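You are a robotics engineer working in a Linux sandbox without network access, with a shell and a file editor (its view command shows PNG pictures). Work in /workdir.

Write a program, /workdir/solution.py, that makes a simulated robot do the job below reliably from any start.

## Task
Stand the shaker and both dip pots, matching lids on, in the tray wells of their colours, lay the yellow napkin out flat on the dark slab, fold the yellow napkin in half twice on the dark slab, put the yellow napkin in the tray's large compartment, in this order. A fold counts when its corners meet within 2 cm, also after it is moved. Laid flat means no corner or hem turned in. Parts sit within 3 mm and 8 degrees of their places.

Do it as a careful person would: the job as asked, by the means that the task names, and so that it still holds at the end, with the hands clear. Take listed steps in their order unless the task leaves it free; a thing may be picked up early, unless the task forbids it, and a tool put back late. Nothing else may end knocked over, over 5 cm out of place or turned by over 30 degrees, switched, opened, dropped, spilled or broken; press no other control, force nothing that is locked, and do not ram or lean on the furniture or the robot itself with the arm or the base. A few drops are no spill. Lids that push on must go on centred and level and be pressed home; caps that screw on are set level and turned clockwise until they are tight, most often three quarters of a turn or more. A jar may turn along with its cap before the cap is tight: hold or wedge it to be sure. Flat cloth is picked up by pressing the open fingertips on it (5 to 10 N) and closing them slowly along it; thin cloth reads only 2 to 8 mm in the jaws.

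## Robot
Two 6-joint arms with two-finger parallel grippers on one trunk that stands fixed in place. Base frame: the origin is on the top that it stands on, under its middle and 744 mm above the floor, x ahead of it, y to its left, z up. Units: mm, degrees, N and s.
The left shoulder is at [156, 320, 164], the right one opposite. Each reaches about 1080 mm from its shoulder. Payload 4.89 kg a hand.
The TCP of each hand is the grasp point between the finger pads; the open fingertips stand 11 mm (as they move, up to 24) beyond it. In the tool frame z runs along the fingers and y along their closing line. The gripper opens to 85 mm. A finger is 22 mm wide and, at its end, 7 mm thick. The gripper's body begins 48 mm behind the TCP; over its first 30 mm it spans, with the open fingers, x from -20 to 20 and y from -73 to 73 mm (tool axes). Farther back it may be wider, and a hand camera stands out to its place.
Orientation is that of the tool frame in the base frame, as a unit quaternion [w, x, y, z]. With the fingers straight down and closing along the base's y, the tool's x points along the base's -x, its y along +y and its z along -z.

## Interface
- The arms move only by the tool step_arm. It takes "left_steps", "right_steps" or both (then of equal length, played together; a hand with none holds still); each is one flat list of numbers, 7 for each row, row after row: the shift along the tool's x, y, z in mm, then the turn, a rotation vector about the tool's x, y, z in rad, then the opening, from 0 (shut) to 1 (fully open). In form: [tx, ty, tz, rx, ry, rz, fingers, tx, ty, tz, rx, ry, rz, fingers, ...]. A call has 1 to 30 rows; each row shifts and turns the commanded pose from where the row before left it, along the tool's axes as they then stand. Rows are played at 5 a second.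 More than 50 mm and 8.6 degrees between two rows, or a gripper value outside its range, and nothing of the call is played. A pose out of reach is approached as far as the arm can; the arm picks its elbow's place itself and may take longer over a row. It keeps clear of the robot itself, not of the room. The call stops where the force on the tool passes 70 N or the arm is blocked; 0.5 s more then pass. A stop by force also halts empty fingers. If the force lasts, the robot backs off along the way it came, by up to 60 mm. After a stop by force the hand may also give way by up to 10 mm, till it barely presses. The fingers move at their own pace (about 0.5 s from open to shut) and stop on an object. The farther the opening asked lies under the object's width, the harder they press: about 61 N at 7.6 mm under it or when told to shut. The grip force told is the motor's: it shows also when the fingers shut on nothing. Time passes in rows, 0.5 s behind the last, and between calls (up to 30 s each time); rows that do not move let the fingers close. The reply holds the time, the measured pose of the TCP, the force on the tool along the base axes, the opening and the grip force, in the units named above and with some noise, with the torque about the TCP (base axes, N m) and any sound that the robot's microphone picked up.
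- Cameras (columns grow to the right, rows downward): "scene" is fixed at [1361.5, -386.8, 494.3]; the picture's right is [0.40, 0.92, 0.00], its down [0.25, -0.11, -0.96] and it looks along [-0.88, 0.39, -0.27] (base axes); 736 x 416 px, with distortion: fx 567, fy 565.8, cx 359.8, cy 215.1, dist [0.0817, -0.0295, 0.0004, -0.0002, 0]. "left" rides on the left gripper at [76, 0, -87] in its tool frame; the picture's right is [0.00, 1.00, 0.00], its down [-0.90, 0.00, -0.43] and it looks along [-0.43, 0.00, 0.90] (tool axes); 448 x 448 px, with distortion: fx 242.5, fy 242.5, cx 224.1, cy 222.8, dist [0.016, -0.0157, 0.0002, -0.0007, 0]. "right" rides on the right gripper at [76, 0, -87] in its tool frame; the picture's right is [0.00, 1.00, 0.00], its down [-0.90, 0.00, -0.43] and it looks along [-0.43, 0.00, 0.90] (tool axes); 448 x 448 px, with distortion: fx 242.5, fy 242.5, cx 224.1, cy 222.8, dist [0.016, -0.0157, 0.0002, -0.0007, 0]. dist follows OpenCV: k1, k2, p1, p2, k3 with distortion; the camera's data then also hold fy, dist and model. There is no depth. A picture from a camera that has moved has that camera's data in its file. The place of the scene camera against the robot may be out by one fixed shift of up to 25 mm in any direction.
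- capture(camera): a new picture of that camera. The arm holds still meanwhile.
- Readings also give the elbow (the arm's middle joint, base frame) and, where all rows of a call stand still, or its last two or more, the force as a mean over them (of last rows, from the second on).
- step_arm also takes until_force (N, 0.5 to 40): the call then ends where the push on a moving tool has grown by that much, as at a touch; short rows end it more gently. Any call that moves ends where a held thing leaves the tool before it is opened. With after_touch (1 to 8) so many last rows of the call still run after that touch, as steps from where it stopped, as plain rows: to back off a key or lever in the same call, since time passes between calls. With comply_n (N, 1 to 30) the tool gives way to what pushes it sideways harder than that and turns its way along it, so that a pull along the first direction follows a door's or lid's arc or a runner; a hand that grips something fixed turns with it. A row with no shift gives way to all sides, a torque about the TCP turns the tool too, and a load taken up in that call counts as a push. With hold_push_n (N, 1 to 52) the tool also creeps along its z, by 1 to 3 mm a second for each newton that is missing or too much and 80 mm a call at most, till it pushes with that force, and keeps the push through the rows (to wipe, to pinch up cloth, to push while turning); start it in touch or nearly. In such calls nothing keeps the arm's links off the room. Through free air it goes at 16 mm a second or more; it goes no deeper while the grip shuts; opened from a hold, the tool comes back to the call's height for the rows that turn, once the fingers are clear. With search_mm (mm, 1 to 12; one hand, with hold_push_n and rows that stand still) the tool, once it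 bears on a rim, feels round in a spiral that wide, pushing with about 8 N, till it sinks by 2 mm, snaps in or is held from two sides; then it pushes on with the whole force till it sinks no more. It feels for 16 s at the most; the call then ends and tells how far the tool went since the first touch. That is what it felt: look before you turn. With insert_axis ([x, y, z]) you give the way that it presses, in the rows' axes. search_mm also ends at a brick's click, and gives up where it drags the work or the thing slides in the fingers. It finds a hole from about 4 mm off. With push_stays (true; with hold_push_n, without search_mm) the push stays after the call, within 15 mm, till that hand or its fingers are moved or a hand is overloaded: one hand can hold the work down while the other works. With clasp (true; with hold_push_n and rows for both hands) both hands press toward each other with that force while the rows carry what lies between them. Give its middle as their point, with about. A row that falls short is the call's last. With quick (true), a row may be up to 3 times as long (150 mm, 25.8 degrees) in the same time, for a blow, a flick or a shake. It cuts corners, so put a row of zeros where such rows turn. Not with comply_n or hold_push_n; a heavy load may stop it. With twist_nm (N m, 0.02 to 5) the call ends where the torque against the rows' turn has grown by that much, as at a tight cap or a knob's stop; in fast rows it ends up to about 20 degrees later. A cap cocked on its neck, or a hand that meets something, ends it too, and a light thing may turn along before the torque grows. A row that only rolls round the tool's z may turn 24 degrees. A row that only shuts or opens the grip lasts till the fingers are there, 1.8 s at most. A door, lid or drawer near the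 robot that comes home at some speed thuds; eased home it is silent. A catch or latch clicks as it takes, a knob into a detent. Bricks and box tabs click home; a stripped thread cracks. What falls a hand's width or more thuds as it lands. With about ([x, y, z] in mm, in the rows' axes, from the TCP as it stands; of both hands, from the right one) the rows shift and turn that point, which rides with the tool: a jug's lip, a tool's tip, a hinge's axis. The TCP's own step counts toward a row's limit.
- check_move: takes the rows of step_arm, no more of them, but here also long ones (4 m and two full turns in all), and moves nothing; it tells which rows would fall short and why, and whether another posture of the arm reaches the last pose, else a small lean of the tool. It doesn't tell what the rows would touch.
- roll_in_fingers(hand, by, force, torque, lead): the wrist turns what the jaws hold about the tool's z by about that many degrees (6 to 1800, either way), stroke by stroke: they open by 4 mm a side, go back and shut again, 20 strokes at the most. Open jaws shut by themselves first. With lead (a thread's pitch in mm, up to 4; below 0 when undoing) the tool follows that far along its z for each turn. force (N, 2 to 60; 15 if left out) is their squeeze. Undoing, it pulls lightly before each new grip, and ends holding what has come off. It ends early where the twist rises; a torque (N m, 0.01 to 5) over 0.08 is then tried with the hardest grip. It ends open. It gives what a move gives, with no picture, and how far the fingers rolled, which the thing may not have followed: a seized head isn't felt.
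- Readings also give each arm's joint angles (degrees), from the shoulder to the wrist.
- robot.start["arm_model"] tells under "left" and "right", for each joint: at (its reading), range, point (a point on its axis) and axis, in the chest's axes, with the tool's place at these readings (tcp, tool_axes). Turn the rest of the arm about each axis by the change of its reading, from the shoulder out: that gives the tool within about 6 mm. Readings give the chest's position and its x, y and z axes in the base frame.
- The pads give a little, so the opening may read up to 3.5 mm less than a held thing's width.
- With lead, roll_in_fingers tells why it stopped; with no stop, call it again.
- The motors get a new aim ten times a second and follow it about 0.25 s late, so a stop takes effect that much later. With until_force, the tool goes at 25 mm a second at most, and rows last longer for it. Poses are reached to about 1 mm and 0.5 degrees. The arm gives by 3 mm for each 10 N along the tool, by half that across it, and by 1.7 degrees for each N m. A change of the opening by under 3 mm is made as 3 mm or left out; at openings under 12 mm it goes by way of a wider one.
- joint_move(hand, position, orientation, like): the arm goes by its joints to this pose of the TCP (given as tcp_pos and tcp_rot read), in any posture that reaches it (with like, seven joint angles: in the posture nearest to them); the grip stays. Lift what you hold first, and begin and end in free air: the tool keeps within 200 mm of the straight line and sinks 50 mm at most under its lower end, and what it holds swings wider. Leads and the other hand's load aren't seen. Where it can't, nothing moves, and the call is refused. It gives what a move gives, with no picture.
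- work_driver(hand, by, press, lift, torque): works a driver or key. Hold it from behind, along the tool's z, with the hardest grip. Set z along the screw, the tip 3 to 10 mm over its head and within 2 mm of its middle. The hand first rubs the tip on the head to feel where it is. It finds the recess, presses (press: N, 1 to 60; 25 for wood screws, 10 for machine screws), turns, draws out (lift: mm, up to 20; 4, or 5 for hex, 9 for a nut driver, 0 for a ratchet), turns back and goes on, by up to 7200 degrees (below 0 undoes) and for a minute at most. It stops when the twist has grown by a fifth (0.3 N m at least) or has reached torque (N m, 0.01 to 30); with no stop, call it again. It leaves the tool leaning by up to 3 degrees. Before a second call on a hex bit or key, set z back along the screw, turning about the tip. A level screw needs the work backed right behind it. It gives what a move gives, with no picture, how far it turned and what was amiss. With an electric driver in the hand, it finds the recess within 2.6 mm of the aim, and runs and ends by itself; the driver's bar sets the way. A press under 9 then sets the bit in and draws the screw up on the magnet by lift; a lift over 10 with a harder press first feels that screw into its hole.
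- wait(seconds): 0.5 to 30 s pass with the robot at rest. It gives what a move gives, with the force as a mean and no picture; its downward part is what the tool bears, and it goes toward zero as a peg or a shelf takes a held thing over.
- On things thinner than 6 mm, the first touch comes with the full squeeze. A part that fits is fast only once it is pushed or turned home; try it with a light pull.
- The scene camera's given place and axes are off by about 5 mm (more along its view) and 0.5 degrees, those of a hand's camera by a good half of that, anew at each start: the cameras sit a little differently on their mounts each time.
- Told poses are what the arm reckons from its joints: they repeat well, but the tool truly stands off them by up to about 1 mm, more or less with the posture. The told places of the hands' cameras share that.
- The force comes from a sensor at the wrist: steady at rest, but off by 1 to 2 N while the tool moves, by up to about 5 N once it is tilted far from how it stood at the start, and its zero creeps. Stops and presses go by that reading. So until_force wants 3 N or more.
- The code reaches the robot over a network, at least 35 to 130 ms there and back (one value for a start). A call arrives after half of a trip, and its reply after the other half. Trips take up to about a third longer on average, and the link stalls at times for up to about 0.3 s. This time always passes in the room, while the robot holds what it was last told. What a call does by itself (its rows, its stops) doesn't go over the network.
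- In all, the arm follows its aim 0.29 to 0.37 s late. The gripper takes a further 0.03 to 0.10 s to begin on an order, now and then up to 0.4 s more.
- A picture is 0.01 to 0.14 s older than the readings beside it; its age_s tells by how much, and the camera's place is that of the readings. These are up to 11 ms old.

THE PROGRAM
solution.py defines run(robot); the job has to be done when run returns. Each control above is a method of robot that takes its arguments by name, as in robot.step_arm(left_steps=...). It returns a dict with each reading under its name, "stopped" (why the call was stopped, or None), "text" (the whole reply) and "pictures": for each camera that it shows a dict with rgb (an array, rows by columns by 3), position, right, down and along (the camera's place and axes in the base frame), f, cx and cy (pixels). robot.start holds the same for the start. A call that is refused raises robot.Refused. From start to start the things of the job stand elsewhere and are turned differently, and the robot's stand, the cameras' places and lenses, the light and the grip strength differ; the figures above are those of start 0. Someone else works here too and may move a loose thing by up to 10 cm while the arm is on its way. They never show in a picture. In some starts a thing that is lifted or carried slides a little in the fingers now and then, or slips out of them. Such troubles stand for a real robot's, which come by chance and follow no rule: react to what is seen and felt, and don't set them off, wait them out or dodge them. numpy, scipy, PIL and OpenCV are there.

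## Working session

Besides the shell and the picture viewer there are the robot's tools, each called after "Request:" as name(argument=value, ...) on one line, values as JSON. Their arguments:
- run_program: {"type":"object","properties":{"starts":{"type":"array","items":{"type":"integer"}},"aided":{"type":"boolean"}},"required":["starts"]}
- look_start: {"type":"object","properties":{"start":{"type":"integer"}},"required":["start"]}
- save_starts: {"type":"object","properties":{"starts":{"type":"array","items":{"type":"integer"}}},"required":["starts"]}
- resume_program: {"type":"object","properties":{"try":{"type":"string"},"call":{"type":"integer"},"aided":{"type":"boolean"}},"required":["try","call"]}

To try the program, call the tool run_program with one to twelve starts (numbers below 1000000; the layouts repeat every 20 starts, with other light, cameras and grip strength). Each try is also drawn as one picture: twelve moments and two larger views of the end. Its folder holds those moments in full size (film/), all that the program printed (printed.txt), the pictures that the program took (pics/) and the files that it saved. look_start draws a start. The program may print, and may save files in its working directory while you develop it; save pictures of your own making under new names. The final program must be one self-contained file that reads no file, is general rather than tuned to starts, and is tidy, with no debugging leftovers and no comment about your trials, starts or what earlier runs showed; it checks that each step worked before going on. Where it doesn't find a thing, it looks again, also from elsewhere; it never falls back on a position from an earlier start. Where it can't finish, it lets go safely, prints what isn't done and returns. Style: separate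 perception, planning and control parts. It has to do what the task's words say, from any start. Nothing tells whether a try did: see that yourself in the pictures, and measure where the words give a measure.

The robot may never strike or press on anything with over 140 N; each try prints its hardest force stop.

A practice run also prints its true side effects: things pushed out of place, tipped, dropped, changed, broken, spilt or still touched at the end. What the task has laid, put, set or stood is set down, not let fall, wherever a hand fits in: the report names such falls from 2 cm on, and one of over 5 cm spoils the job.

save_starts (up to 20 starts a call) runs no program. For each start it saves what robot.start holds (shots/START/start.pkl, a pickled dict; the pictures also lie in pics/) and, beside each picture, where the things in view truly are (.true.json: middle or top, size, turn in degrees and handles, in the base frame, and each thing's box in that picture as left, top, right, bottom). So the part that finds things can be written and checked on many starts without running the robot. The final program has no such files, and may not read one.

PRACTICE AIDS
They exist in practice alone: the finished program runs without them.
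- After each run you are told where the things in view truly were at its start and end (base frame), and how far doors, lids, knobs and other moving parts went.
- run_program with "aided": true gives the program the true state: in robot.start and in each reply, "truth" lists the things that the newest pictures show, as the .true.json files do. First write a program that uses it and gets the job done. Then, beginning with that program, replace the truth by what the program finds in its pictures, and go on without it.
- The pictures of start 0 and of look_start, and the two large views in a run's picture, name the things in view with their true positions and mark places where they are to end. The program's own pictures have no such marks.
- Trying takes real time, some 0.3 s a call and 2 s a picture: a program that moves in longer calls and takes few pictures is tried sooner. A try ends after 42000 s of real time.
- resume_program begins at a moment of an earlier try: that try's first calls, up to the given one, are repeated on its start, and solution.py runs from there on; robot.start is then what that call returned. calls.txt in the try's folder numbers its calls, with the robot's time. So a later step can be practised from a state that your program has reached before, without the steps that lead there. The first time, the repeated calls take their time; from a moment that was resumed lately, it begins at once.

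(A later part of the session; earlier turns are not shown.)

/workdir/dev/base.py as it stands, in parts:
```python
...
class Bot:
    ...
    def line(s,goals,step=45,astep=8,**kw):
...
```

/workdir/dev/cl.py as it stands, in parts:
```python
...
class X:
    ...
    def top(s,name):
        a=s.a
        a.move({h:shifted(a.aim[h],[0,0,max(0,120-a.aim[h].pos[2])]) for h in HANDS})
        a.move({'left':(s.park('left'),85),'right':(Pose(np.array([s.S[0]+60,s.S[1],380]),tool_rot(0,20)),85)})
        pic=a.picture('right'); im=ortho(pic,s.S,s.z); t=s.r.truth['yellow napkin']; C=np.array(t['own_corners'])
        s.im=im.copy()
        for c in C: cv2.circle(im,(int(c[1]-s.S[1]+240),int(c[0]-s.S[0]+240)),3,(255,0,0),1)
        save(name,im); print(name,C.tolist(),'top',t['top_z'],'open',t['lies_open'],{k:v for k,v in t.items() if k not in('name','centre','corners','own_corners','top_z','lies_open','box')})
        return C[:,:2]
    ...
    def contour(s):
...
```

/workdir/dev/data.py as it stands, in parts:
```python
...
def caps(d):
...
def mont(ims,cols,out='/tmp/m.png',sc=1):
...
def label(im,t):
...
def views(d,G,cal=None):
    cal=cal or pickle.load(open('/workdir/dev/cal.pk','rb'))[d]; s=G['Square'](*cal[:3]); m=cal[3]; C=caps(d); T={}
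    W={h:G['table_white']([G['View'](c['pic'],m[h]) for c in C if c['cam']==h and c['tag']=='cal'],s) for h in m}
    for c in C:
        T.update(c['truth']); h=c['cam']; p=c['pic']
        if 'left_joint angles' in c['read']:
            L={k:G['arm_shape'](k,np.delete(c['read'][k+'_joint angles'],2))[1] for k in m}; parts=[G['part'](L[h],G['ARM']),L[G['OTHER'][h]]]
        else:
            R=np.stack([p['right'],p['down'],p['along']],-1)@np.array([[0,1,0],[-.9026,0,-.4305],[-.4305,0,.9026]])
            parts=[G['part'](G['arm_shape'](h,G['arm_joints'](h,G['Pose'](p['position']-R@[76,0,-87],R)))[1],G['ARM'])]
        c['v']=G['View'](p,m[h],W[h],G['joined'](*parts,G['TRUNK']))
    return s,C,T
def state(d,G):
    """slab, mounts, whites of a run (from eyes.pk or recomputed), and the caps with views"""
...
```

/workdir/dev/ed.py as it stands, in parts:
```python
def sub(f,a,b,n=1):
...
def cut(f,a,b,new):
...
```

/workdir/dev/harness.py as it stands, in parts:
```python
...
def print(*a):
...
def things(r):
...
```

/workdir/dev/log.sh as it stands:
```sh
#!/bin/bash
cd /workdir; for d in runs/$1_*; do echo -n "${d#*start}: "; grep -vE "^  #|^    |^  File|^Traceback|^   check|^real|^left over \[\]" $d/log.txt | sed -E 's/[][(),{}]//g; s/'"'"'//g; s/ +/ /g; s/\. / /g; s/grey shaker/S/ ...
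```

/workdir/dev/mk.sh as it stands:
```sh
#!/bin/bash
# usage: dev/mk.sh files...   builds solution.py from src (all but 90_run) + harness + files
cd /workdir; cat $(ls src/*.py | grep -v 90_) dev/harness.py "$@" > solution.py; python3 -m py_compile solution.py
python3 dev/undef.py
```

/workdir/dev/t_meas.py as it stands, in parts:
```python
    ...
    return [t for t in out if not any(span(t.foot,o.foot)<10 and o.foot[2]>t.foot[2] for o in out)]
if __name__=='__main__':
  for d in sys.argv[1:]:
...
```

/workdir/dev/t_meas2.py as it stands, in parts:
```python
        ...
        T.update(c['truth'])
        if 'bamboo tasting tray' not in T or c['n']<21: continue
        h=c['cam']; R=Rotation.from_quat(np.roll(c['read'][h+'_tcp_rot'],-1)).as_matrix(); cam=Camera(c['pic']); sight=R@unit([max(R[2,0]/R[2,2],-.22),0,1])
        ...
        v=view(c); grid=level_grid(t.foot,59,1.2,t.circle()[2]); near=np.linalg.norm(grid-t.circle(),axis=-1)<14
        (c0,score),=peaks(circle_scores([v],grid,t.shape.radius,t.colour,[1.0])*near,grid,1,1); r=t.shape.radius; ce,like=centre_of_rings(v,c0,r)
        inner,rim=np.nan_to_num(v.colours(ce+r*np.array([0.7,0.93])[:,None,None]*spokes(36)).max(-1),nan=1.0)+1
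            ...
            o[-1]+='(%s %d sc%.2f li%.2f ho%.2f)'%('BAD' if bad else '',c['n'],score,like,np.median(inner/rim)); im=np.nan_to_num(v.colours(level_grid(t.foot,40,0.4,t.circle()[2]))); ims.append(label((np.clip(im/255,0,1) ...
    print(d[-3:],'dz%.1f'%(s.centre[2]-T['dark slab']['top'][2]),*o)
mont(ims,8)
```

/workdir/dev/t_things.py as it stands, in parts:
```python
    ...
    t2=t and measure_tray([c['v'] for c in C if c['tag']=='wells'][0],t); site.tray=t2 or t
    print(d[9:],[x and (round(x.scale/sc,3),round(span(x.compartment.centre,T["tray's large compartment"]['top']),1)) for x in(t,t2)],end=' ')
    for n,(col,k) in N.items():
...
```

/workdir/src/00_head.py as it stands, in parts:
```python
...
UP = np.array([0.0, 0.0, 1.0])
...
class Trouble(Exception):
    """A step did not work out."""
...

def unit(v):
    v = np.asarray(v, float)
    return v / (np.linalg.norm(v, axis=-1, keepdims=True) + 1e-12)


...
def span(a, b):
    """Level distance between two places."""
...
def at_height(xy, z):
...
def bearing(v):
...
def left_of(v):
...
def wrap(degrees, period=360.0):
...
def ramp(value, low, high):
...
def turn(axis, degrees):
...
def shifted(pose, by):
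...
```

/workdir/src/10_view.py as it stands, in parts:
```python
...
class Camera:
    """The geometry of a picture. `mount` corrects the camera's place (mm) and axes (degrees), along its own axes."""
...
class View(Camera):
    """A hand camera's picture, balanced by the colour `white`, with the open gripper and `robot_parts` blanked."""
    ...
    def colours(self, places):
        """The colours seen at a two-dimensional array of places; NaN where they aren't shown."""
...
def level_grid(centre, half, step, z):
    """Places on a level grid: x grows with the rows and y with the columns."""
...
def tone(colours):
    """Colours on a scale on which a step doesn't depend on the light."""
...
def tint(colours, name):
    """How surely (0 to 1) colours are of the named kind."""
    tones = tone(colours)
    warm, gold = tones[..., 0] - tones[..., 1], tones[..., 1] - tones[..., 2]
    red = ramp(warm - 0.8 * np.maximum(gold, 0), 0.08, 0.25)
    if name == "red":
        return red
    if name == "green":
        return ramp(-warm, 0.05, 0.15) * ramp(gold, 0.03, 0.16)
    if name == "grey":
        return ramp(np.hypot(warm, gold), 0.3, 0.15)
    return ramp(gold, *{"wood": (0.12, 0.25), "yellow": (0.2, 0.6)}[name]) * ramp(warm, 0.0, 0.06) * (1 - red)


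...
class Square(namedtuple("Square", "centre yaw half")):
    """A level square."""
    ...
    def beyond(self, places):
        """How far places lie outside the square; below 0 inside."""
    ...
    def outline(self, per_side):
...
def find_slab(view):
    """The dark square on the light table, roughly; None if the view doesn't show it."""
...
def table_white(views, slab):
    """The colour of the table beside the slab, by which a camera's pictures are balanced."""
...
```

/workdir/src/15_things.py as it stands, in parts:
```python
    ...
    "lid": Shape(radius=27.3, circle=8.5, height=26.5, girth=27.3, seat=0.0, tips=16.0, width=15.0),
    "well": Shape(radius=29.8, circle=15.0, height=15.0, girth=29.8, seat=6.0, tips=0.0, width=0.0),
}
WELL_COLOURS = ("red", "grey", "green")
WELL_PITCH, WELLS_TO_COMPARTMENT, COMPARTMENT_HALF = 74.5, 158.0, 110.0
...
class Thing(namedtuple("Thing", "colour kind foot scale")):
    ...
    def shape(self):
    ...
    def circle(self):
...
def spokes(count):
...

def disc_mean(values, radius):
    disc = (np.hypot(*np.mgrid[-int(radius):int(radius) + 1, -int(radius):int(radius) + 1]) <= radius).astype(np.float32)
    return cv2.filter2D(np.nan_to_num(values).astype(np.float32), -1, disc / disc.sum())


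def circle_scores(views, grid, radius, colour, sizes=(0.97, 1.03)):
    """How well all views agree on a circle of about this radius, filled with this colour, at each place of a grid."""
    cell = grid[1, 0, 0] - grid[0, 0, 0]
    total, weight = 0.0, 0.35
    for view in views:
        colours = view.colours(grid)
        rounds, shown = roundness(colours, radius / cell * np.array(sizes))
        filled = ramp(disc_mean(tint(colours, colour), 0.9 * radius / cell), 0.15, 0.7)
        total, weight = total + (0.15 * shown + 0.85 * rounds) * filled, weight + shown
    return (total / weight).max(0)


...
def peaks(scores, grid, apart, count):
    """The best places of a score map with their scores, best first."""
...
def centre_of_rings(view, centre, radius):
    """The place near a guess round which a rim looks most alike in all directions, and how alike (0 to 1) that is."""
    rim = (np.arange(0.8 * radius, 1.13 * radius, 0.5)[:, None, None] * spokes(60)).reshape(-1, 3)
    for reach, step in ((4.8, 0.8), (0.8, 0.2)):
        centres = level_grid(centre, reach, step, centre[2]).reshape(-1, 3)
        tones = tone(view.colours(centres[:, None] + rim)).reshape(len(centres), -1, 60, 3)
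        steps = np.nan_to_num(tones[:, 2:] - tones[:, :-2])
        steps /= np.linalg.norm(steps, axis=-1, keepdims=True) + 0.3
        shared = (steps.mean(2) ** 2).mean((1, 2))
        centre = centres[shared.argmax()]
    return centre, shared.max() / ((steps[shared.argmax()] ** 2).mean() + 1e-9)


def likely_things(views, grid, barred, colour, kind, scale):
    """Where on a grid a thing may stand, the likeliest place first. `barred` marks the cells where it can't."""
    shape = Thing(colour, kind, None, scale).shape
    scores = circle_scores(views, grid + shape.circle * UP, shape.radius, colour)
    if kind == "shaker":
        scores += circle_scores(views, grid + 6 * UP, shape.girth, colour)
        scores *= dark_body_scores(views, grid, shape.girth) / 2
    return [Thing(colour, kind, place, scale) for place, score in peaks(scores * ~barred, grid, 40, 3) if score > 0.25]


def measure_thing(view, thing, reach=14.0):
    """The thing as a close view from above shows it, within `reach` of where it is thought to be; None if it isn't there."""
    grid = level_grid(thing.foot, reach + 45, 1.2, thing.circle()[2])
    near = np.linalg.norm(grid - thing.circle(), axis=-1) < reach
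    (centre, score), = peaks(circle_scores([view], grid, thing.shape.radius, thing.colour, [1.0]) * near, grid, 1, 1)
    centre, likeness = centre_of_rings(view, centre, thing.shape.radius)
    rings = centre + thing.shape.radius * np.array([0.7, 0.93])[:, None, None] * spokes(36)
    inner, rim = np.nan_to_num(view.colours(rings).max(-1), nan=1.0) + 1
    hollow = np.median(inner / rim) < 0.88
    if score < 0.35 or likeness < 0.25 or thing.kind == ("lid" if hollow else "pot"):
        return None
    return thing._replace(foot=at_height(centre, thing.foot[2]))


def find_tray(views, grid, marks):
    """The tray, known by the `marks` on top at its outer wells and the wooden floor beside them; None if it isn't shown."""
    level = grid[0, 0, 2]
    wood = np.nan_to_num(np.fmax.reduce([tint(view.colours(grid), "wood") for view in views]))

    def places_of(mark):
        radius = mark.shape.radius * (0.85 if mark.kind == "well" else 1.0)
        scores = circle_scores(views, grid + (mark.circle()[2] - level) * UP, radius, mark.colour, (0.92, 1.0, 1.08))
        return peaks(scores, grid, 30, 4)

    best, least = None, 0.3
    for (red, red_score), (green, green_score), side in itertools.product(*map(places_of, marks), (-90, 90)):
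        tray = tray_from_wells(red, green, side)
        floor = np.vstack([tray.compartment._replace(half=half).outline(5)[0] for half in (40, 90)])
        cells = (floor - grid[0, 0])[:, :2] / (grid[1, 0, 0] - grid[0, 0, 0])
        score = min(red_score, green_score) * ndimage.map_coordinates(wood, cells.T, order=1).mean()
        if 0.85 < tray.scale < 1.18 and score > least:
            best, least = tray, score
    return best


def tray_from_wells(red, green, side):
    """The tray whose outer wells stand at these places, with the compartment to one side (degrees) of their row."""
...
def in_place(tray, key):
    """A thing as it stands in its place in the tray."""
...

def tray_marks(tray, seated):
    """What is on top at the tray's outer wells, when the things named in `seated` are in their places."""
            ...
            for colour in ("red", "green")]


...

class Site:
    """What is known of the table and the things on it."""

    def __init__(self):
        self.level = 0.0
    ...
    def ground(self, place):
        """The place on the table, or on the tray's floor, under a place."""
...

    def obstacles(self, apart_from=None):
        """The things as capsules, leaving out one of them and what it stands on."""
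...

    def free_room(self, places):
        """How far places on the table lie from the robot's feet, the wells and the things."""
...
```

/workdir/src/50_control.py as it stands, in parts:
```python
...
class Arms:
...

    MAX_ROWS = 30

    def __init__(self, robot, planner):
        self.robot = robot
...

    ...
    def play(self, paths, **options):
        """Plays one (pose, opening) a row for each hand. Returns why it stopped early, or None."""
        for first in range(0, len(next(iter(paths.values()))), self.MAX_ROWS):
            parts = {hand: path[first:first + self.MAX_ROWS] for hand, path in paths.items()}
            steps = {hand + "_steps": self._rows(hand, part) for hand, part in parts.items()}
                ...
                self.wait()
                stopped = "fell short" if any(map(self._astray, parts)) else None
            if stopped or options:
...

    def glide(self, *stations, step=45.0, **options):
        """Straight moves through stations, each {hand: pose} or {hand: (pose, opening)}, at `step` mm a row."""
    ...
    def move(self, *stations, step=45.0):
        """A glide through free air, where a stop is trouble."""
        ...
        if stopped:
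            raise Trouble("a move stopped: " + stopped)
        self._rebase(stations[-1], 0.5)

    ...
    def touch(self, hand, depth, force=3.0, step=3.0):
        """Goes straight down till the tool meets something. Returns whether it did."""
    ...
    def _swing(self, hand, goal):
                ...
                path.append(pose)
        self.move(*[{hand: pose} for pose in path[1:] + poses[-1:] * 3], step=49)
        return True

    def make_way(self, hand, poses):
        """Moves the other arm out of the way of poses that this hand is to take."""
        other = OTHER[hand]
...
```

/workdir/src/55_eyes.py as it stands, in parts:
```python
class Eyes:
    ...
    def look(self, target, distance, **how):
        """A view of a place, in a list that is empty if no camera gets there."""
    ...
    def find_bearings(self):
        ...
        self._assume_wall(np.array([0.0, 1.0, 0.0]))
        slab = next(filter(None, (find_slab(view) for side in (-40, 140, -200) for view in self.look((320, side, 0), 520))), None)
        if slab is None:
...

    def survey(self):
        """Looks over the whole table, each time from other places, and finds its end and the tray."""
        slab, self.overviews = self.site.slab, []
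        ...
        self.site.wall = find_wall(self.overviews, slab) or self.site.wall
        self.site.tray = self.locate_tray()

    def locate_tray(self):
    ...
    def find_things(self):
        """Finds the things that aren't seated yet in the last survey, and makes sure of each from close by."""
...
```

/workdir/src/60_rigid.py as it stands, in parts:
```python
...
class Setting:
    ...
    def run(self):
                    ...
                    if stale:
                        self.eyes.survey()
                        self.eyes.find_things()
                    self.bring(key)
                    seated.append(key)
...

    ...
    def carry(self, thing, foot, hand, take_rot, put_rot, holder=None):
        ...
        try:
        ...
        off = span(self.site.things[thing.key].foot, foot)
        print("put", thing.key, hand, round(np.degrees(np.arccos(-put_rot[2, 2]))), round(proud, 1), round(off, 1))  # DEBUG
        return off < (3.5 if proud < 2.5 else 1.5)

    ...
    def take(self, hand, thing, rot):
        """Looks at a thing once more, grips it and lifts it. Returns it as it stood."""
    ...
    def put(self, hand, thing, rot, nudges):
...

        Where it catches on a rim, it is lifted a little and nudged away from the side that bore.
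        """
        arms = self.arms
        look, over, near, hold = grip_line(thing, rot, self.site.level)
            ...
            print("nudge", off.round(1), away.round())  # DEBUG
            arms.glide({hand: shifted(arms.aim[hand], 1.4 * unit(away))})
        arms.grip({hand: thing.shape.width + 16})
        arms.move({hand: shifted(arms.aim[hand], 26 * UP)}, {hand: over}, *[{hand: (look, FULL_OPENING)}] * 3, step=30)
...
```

```bash
cd /workdir && python3 - <<'P'
import sys; sys.path.insert(0,'dev'); from ed import *
f='src/15_things.py'
sub(f,'circle=15.0','circle=12.5')
sub(f,', and how alike (0 to 1) that is."""','."""')
cut(f,'        shared = (steps.mean','def likely_things','''        centre = centres[(steps.mean(2) ** 2).sum((1, 2)).argmax()]
    return centre


''')
cut(f,'    centre, likeness =','    best, least = None, 0.3','''    centre = centre_of_rings(view, centre, thing.shape.radius)
    if score < 0.42 or thing.kind not in ("shaker", kind_by_rim(view, centre, thing.shape.radius, thing.colour)):
        return None
    return thing._replace(foot=at_height(centre, thing.foot[2]))


def kind_by_rim(view, centre, radius, colour):
    """A well has a wooden ring; a pot's rim has its colour and is lighter than its inside; a lid is all alike."""
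    inner, rim = np.nan_to_num(view.colours(centre + radius * np.array([0.7, 0.93])[:, None, None] * spokes(36))) + 1
    if tint(rim, "wood").mean() > tint(rim, colour).mean():
        return "well"
    return "pot" if np.median(inner.max(-1) / rim.max(-1)) < 0.85 else "lid"


def find_tray(views, grid, pattern, kinds):
    """The tray, known by the `kinds` of things on top at its outer wells and by the wooden floor beside them."""
    level = grid[0, 0, 2]
    wood = np.nan_to_num(np.fmax.reduce([tint(view.colours(grid), "wood") for view in views]))

    def places_of(colour):
        scores = [circle_scores(views, grid + (top.circle()[2] - level) * UP,
                                top.shape.radius * (0.85 if top.kind == "well" else 1.0), colour, (0.92, 1.0, 1.08))
                  for top in pile_at(pattern, colour) if top.kind in kinds]
        return peaks(np.max(scores, axis=0), grid, 30, 5)

''')
sub(f,'itertools.product(*map(places_of, marks), (-90, 90))','itertools.product(places_of("red"), places_of("green"), (-90, 90))')
cut(f,'def tray_marks','class Site','''def pile_at(tray, colour):
    """A well with all that belongs in it, from the top down."""
    return [in_place(tray, (colour, kind)) for kind in (["shaker"] if colour == "grey" else ["lid", "pot"])] + [tray.wells[colour]]


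def measure_tray(view, tray):
    """The tray as a close view of its wells shows it, and what is on top at each; None if they aren't there."""
    tops = [first(measure_thing(view, thing) for thing in pile_at(tray, colour)) for colour in WELL_COLOURS]
    if not (tops[0] and tops[2]):
        return None
    red, green = (at_height(top.foot, tray.wells["grey"].foot[2]) for top in tops[::2])
    return tray_from_wells(red, green, 90 * np.sign(wrap(tray.compartment.yaw - bearing(green - red)))), tops


''')
sub('src/00_head.py','def unit(v):','''def first(findings):
    """The first finding that isn't None, else None."""
    return next((finding for finding in findings if finding is not None), None)


def unit(v):''')
f='src/55_eyes.py'
cut(f,'        self.site.tray = self.locate_tray()',None,'''
    def find_tray(self):
        """Finds the tray in the last survey. Returns what is on top at its wells."""
        site = self.site
        pattern = site.tray or tray_from_wells(site.level * UP, at_height((2 * WELL_PITCH, 0), site.level), 90)
        for kinds in (["well"], ["well", "pot", "lid"]):
            tray = find_tray(self.overviews, site.grid(), pattern, kinds)
            found = tray and first(measure_tray(view, tray) for view in self.look(tray.wells["grey"].foot, 290))
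            if found:
                site.tray, tops = found
                return [top for top in tops if top and top.kind != "well"]
        raise Trouble("the tray isn't to be seen")

    def take_stock(self):
        """Finds the tray and all things anew, and makes sure of each from close by."""
        self.survey()
        site, grid = self.site, self.site.grid()
        site.things = {top.key: top for top in self.find_tray()}
        site.things.update({key: in_place(site.tray, key) for key in site.seated})
        for key in self.THINGS:
            if key not in site.things:
                guesses = likely_things(self.overviews, grid, site.free_room(grid) < 20, *key, site.tray.scale)
                found = first(map(self.confirm, guesses))
                if found:
                    site.things[key] = found

    def confirm(self, guess):
        guess = guess._replace(foot=self.site.ground(guess.foot))
        return first(measure_thing(view, guess) for view in self.look(guess.circle(), 270))
''')
sub(f,'and finds its end and the tray.','and finds its end.')
sub(f,'next(filter(None, (find_slab(view) for side in (-40, 140, -200) for view in self.look((320, side, 0), 520))), None)','first(find_slab(view) for side in (-40, 140, -200) for view in self.look((320, side, 0), 520))')
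f='src/60_rigid.py'
sub(f,'''                        self.eyes.survey()
                        self.eyes.find_things()
''','''                        self.eyes.take_stock()
''')
sub(f,'round(np.degrees(np.arccos(-put_rot[2, 2])))','round(np.degrees(np.arcsin(put_rot[2, 0])))')
sub(f,'''            arms.glide({hand: shifted(arms.aim[hand], 1.4 * unit(away))})
''','''            if np.linalg.norm(away) < 0.35 * thing.shape.girth:
                arms.touch(hand, 8, step=1.5)
                off[2] = 0.0
                break
            arms.glide({hand: shifted(arms.aim[hand], 1.4 * unit(away))})
''')
sub(f,'from the side that bore.\n','from the side that bore.\n        Where it bears under its middle it stands flat, and has only slid in the fingers.\n')
f='src/50_control.py'
sub(f,'''        self.move(*[{hand: pose} for pose in path[1:] + poses[-1:] * 3], step=49)
        return True''','''        try:
            self.move(*[{hand: pose} for pose in path[1:] + poses[-1:] * 3], step=49)
        except NoWay:
            return False
        return True''')
sub(f,'raise Trouble("a move stopped: " + stopped)','raise (NoWay if stopped == self.FELL_SHORT else Trouble)("a move " + stopped)')
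sub(f,'stopped = "fell short" if','stopped = self.FELL_SHORT if')
sub(f,'    MAX_ROWS = 30\n','    MAX_ROWS = 30\n    FELL_SHORT = "fell short"\n')
sub(f,'for first in range(0','for start in range(0'); sub(f,'path[first:first + self','path[start:start + self')
sub('dev/t_meas2.py','ce,like=centre_of_rings(v,c0,r)','ce=centre_of_rings(v,c0,r); like=0')
P
dev/mk.sh dev/e21.py; python3 dev/t_meas2.py runs/021_* | grep -oE "[^ ]*\([^)]*\)" | tr '\n' ' '; cat > dev/t_tray.py <<'P'
from t_meas import *
for d in sys.argv[1:]:
    s,C,view=state(d,G); T={}; o=[]; site=Site(); site.level=s.centre[2]; pat=tray_from_wells(site.level * UP, at_height((2 * WELL_PITCH, 0), site.level), 90); n=0
    for i,c in enumerate(C):
        T.update(c['truth'])
        if 'bamboo tasting tray' not in T or i<12: continue
        tr=T['bamboo tasting tray']; g=at_height(tr['centre']+turn(UP,tr['yaw'])@[0,114.4,0]*tr['size'][1]/322,site.level); cam=Camera(c['pic'])
        if abs(np.linalg.norm(cam.origin-g)-290)<9 and C[i-1]['pic']['position'][2]>400 and C[i-3]['pic']['position'][2]>400 and n<3:
            n+=1; V=[view(k) for k in C[i-5:i] if k['pic']['position'][2]>400]; o.append('|')
            for kinds in(['well'],['well','pot','lid']):
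                t=find_tray(V,site.grid(),pat,kinds); f=t and span(t.wells['grey'].foot,g)<15 and measure_tray(view(c),t)
                o.append('none' if not t else 'WRONG' if span(t.wells['grey'].foot,g)>15 else 'NOMEAS' if not f else '%.0f'%span(f[0].compartment.centre,T["tray's large compartment"]['top'])+''.join(x.kind[0] if x else '-' for x in f[1]))
    print(d[-3:],*o)
P
python3 dev/t_tray.py runs/021_*
```

```text
lS-3.1,1.5(BAD 21 sc0.58 li0.00 ho1.08) lS-0.8,0.9(BAD 34 sc0.59 li0.00 ho0.95) lS-3.3,1.5( 46 sc0.60 li0.00 ho1.07) rL-0.5,3.0( 33 sc0.64 li0.00 ho1.01) rS-2.3,-2.5( 24 sc0.56 li0.00 ho1.00) lS0.2,0.6(BAD 33 sc0.58 li0.00 ho0.94) lS-0.1,0.8(BAD 45 sc0.59 li0.00 ho0.94) rW-2.3,-1.9( 61 sc0.66 li0.00 ho0.79) lS-2.6,-2.0( 23 sc0.69 li0.00 ho0.99) rS1.3,2.9( 23 sc0.55 li0.00 ho0.97) lL-2.6,0.6(BAD 32 sc0.63 li0.00 ho1.00) lL-2.4,-0.4(BAD 32 sc0.59 li0.00 ho0.99) 300 | 4wsw 4wsw | 4wsw 4wsw | 4wsw 4wsw
301 | 1wsw 2wsw
302 | 1wsw 1wsw | 1psw 1psw | 2lsp 2lsp
303 | 3wsw 3wsw
304 | 1wsw 1wsw
306 | 2wsw 2wsw
308 | 2wsw 2wsw | 2wsw 2wsw | 2wsw 2wsw
310 | 2wsw 2wsw
314 | 2wsw 2wsw | NOMEAS 3lsp | NOMEAS NOMEAS
316 | 2wsw 2wsw
318 | 1wsw 1wsw | NOMEAS 5lsp | NOMEAS 5lsp
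319 | 3wsw 3wsw
```

```bash
cd /workdir && python3 - <<'P'
import sys; sys.path.insert(0,'dev'); from ed import *
f='src/15_things.py'
sub(f,'thing.colour, [1.0]) * near','thing.colour, (0.96, 1.0, 1.04)) * near')
cut(f,'def pile_at','class Site','''def pile_at(tray, colour):
    """An outer well with all that belongs in it, from the top down."""
    return [in_place(tray, (colour, "lid")), in_place(tray, (colour, "pot")), tray.wells[colour]]


def measure_tray(view, tray):
    """The tray as a close view of its wells shows it; None if they aren't there."""
    tops = [first(measure_thing(view, thing) for thing in pile_at(tray, colour)) for colour in ("red", "green")]
    if not all(tops):
        return None
    red, green = (at_height(top.foot, tray.wells["grey"].foot[2]) for top in tops)
    return tray_from_wells(red, green, 90 * np.sign(wrap(tray.compartment.yaw - bearing(green - red))))


''')
f='src/55_eyes.py'
cut(f,'    def find_tray','    def confirm','''    def take_stock(self):
        """Finds the tray and all things anew, and makes sure of each from close by."""
        self.survey()
        site, grid = self.site, self.site.grid()
        pattern = site.tray or tray_from_wells(site.level * UP, at_height((2 * WELL_PITCH, 0), site.level), 90)
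        guess = find_tray(self.overviews, grid, pattern, ["well", "pot", "lid"] if site.tray else ["well"])
        tray = guess and first(measure_tray(view, guess) for view in self.look(guess.wells["grey"].foot, 290))
        if tray is None:
            raise Trouble("the tray isn't to be seen")
        site.tray, site.things = tray, {key: in_place(tray, key) for key in site.seated}
        for key in self.THINGS:
            if key not in site.seated:
                guesses = likely_things(self.overviews, grid, site.free_room(grid) < 20, *key, tray.scale)
                guesses = [guess._replace(foot=site.ground(guess.foot)) for guess in guesses] + [in_place(tray, key)]
                found = first(measure_thing(view, guess) for guess in guesses for view in self.look(guess.circle(), 270))
                if found:
                    site.things[key] = found
''')
cut(f,'    def confirm',None,'')
P
dev/mk.sh dev/e21.py
python3 - <<'P'
import glob,cv2,numpy as np,os
rows=[]
for d in ('runs/013_start5','runs/016_start5','runs/017_start78'):
    fs=sorted(glob.glob(d+'/t*.png'),key=os.path.getmtime); print(d,[os.path.basename(f) for f in fs])
    r=[cv2.resize(cv2.imread(f),None,fx=.5,fy=.5,interpolation=cv2.INTER_AREA) for f in fs[:7]]; rows.append(np.hstack(r+[r[0]*0]*(7-len(r))))
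cv2.imwrite('/tmp/m.png',np.vstack(rows))
P
```

```text
runs/013_start5 ['t0.png', 't1.png', 't2.png', 't3.png', 't4.png']
runs/016_start5 ['t0.png', 't5.png', 't6_0.png', 't6_1.png', 't6_2.png', 't6.png', 't7.png', 't8.png']
runs/017_start78 ['t0.png', 't5.png', 't6_0.png', 't6_1.png', 't6_2.png', 't6_3.png']
```

View /tmp/m.png

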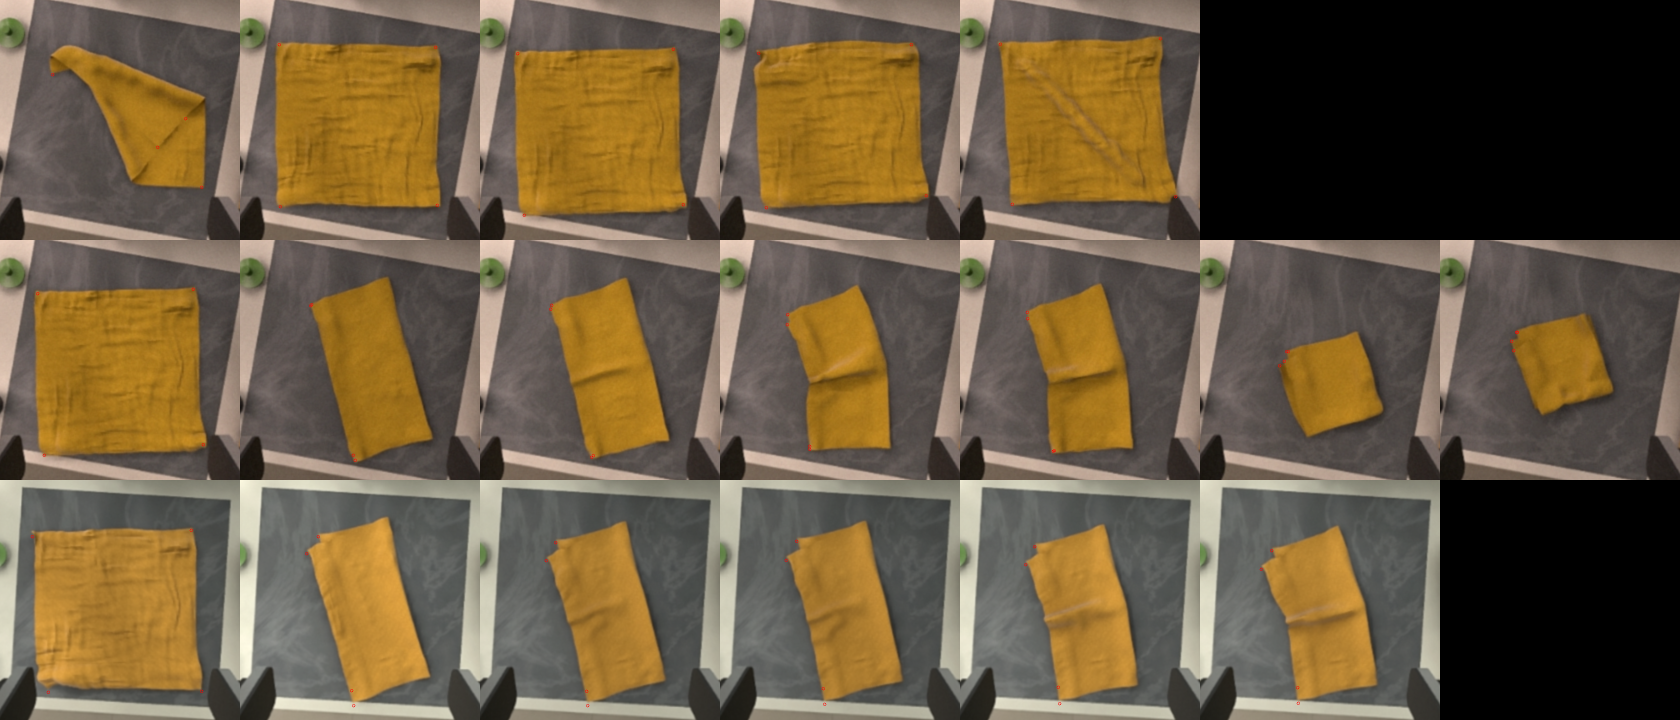

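```bash
cd /workdir && cat > src/20_napkin.py <<'P'


# ======================================================================================
# Perception: the napkin
# ======================================================================================

# A straight stretch of the outline, with the cloth on its left; `square` tells at which ends it makes a right angle.
Edge = namedtuple("Edge", "start end square")


def fit_line(points):
    """A place on the line through points, and its direction from the first of them toward the last."""
    direction, place = cv2.fitLine(points.astype(np.float32), cv2.DIST_L1, 0, 0.01, 0.01).reshape(2, 2).astype(float)
    return place, direction * np.copysign(1, direction @ (points[-1] - points[0]))


def find_napkin(views, grid, on_wood):
    """The napkin on a grid of 1 mm, if the views show all of it. `on_wood` marks where the ground is yellowish too."""
    colours = np.array([cv2.GaussianBlur(view.colours(grid), (5, 5), 1.0) for view in views])
    seen = np.isfinite(colours).all(-1)
    colours = np.nansum(colours, axis=0) / np.maximum(seen.sum(0), 1)[..., None]
    gold = (tone(colours[..., 1]) - tone(colours[..., 2])) * (tint(colours, "wood") > 0.3)
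    full = np.sort(gold, axis=None)[-9000]
    cloth = cv2.morphologyEx(np.uint8(gold > full * np.where(on_wood, 0.76, 0.5)), cv2.MORPH_OPEN, disc(4))
    outlines = cv2.findContours(cloth, cv2.RETR_EXTERNAL, cv2.CHAIN_APPROX_NONE)[0]
    if full < 0.55 or not outlines:
        return None
    cells = tuple(max(outlines, key=cv2.contourArea)[:, 0, ::-1].T)
    napkin = Napkin(grid[cells][:, :2])
    return napkin if napkin.area > 8000 and ndimage.binary_erosion(seen.any(0), iterations=3)[cells].all() else None


class Napkin:
    """The napkin as its outline, which runs counterclockwise, shows it from above."""

    def __init__(self, outline):
        self.outline = outline
        self.contour = outline.astype(np.float32)
        moments = cv2.moments(self.contour[:, None])
        self.area = moments["m00"]
        self.centre = np.array([moments["m10"], moments["m01"]]) / self.area

    def depth(self, place):
        """How far a place lies inside the outline."""
        return cv2.pointPolygonTest(self.contour, (float(place[0]), float(place[1])), True)

    def chord(self, place, direction):
        """How far the cloth reaches back (below 0) and ahead from a place along a direction."""
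        offsets = self.outline - place
        sides = offsets @ left_of(direction) > 0
        crossings = offsets[sides != np.roll(sides, 1)] @ direction
        if self.depth(place) < 1:
            return np.zeros(2)
        return np.array([crossings[crossings < 0].max(), crossings[crossings > 0].min()])

    def edges(self, band):
        """The straight stretches of the outline, cut to where a band of this depth along them is all cloth."""
        bends = cv2.approxPolyDP(self.contour, 8, True)[:, 0]
        marks = sorted(np.linalg.norm(self.outline - bend, axis=1).argmin() for bend in bends)
        for begin, end in zip(marks, marks[1:] + [marks[0] + len(self.outline)]):
            points = self.outline.take(range(begin + 8, end - 8), axis=0, mode="wrap")
            if len(points) > 50:
                place, along = fit_line(points)
                rim, shallow, middle, deep = (self.chord(place + depth * left_of(along), along) for depth in (6, 25, band, 85))
                back, ahead = max(rim[0], shallow[0], middle[0]), min(rim[1], shallow[1], middle[1])
                square = (abs(deep - shallow) < 14) & (abs(middle - shallow) < 12) & (abs(rim - shallow) < 25)
                yield Edge(place + back * along, place + ahead * along, square)

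    def corners(self):
        """The corners of the four-sided figure that the outline follows best."""
        corners = cv2.boxPoints(cv2.minAreaRect(self.contour)).astype(float)
        for reach in (40, 14, 7):
            lines = []
            for start, end in zip(corners, np.roll(corners, -1, axis=0)):
                along, offsets = unit(end - start), self.outline - (start + end) / 2
                near = (abs(offsets @ along) < 0.4 * span(start, end)) & (abs(offsets @ left_of(along)) < reach)
                place, along = fit_line(self.outline[near]) if near.sum() > 30 else (start, along)
                lines.append([*left_of(along), -left_of(along) @ place])
            crossings = np.cross(np.roll(lines, 1, axis=0), lines)
            corners = crossings[:, :2] / crossings[:, 2:]
        return corners

    def tip(self):
        """The place on the outline that sticks out farthest."""
        return self.outline[np.linalg.norm(self.outline - self.centre, axis=1).argmax()]
P
python3 - <<'P'
import sys; sys.path.insert(0,'/workdir/dev'); from ed import *
f='src/15_things.py'
cut(f,'def disc_mean','def circle_scores','''def disc(radius):
    return np.uint8(np.hypot(*np.mgrid[-int(radius):int(radius) + 1, -int(radius):int(radius) + 1]) <= radius)


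def disc_mean(values, radius):
    return cv2.filter2D(np.nan_to_num(values).astype(np.float32), -1, disc(radius) / disc(radius).sum())


''')
sub(f,'    def obstacles(','''    def on_tray(self, places):
        compartment = self.tray.compartment
        wells = compartment._replace(centre=(compartment.centre + self.tray.wells["grey"].foot) / 2)
        return np.minimum(compartment.beyond(places), wells.beyond(places) - 10) < 14

    def obstacles(''')
sub('src/10_view.py','''ramp(gold, *{"wood": (0.12, 0.25), "yellow": (0.2, 0.6)}[name])''','ramp(gold, 0.12, 0.25)')
P
cat > dev/t_nap.py <<'P'
from t_meas import *
def draw(v,grid,nap,T=None,text='',sc=0.5):
    im=np.nan_to_num(v.colours(grid)).clip(0,255).astype(np.uint8); px=lambda p:tuple(int(round(x)) for x in (np.asarray(p)[:2]-grid[0,0,:2])[::-1])
    if nap:
        for p in nap.outline[::2]: im[px(p)[::-1]]=(0,255,255)
        for e in nap.edges(50):
            cv2.line(im,px(e.start),px(e.end),(0,0,255),2)
            for p,s in zip(e[:2],e.square): 
                if s: cv2.circle(im,px(p),7,(0,255,0),2)
    if T:
        for c in T['own_corners']: cv2.circle(im,px(c),3,(255,0,0),-1)
    return label(cv2.resize(im,None,fx=sc,fy=sc,interpolation=cv2.INTER_AREA),text)
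if __name__=='__main__':
    ims=[]
    for d in('runs/013_start5','runs/013_start29','runs/017_start78','runs/012_start5','runs/016_start5'):
        for c in caps(d) if os.path.exists(d) else []:
            if c['cam']=='right' and c['pic']['position'][2]>430:
                S=c['truth']['dark slab']; sl=Square(np.array(S['top']),S['yaw'],210); v=View(c['pic']); v=View(c['pic'],white=table_white([v],sl)); grid=level_grid(S['top'],260,1,S['top'][2]+2)
                nap=find_napkin([v],grid,sl.beyond(grid)>20); ims.append(draw(v,grid,nap,c['truth']['yellow napkin'],'%s %s'%(c['n'],nap and np.linalg.norm(np.diff(nap.corners()[[0,1,2,3,0]],axis=0),axis=1).round().astype(int)),0.45))
    mont(ims[:21],7)
    for d in sorted(glob.glob('runs/021_*')):
        s,C,view=state(d,G); T={}; o=[]
        for c in C[:12]: T.update(c['truth'])
        for c in C[:12]:
            v=view(c); g=lambda P:(lambda t:t[...,1]-t[...,2])(tone(cv2.GaussianBlur(v.colours(P),(5,5),1)))
            n=g(level_grid(T['yellow napkin']['centre'],150,1,s.centre[2])); w=g(level_grid(T['bamboo tasting tray']['centre'],110,1,s.centre[2]+6))
            if np.isfinite(n).mean()>.95 and np.isfinite(w).mean()>.6:
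                f=np.sort(np.nan_to_num(n),axis=None)[-9000]; o.append('%s %.2f: %.2f %.2f'%(c['cam'][0],f,*np.nanpercentile(w,[50,90])/f))
        print(d[-3:],' | '.join(o[::2]))
P
python3 dev/t_nap.py
```

```text
300 r 0.82: 0.48 0.54
301 r 1.20: 0.39 0.44
302 r 1.23: 0.36 0.41
303 r 0.79: 0.49 0.55
304 r 1.06: 0.37 0.41
306 r 0.81: 0.54 0.61
308 r 1.06: 0.34 0.38
310 r 0.77: 0.48 0.57
314 r 0.90: 0.48 0.55
316 r 0.72: 0.49 0.55 | r 0.70: 0.51 0.56
318 r 0.82: 0.47 0.55
319 r 1.10: 0.44 0.51
```

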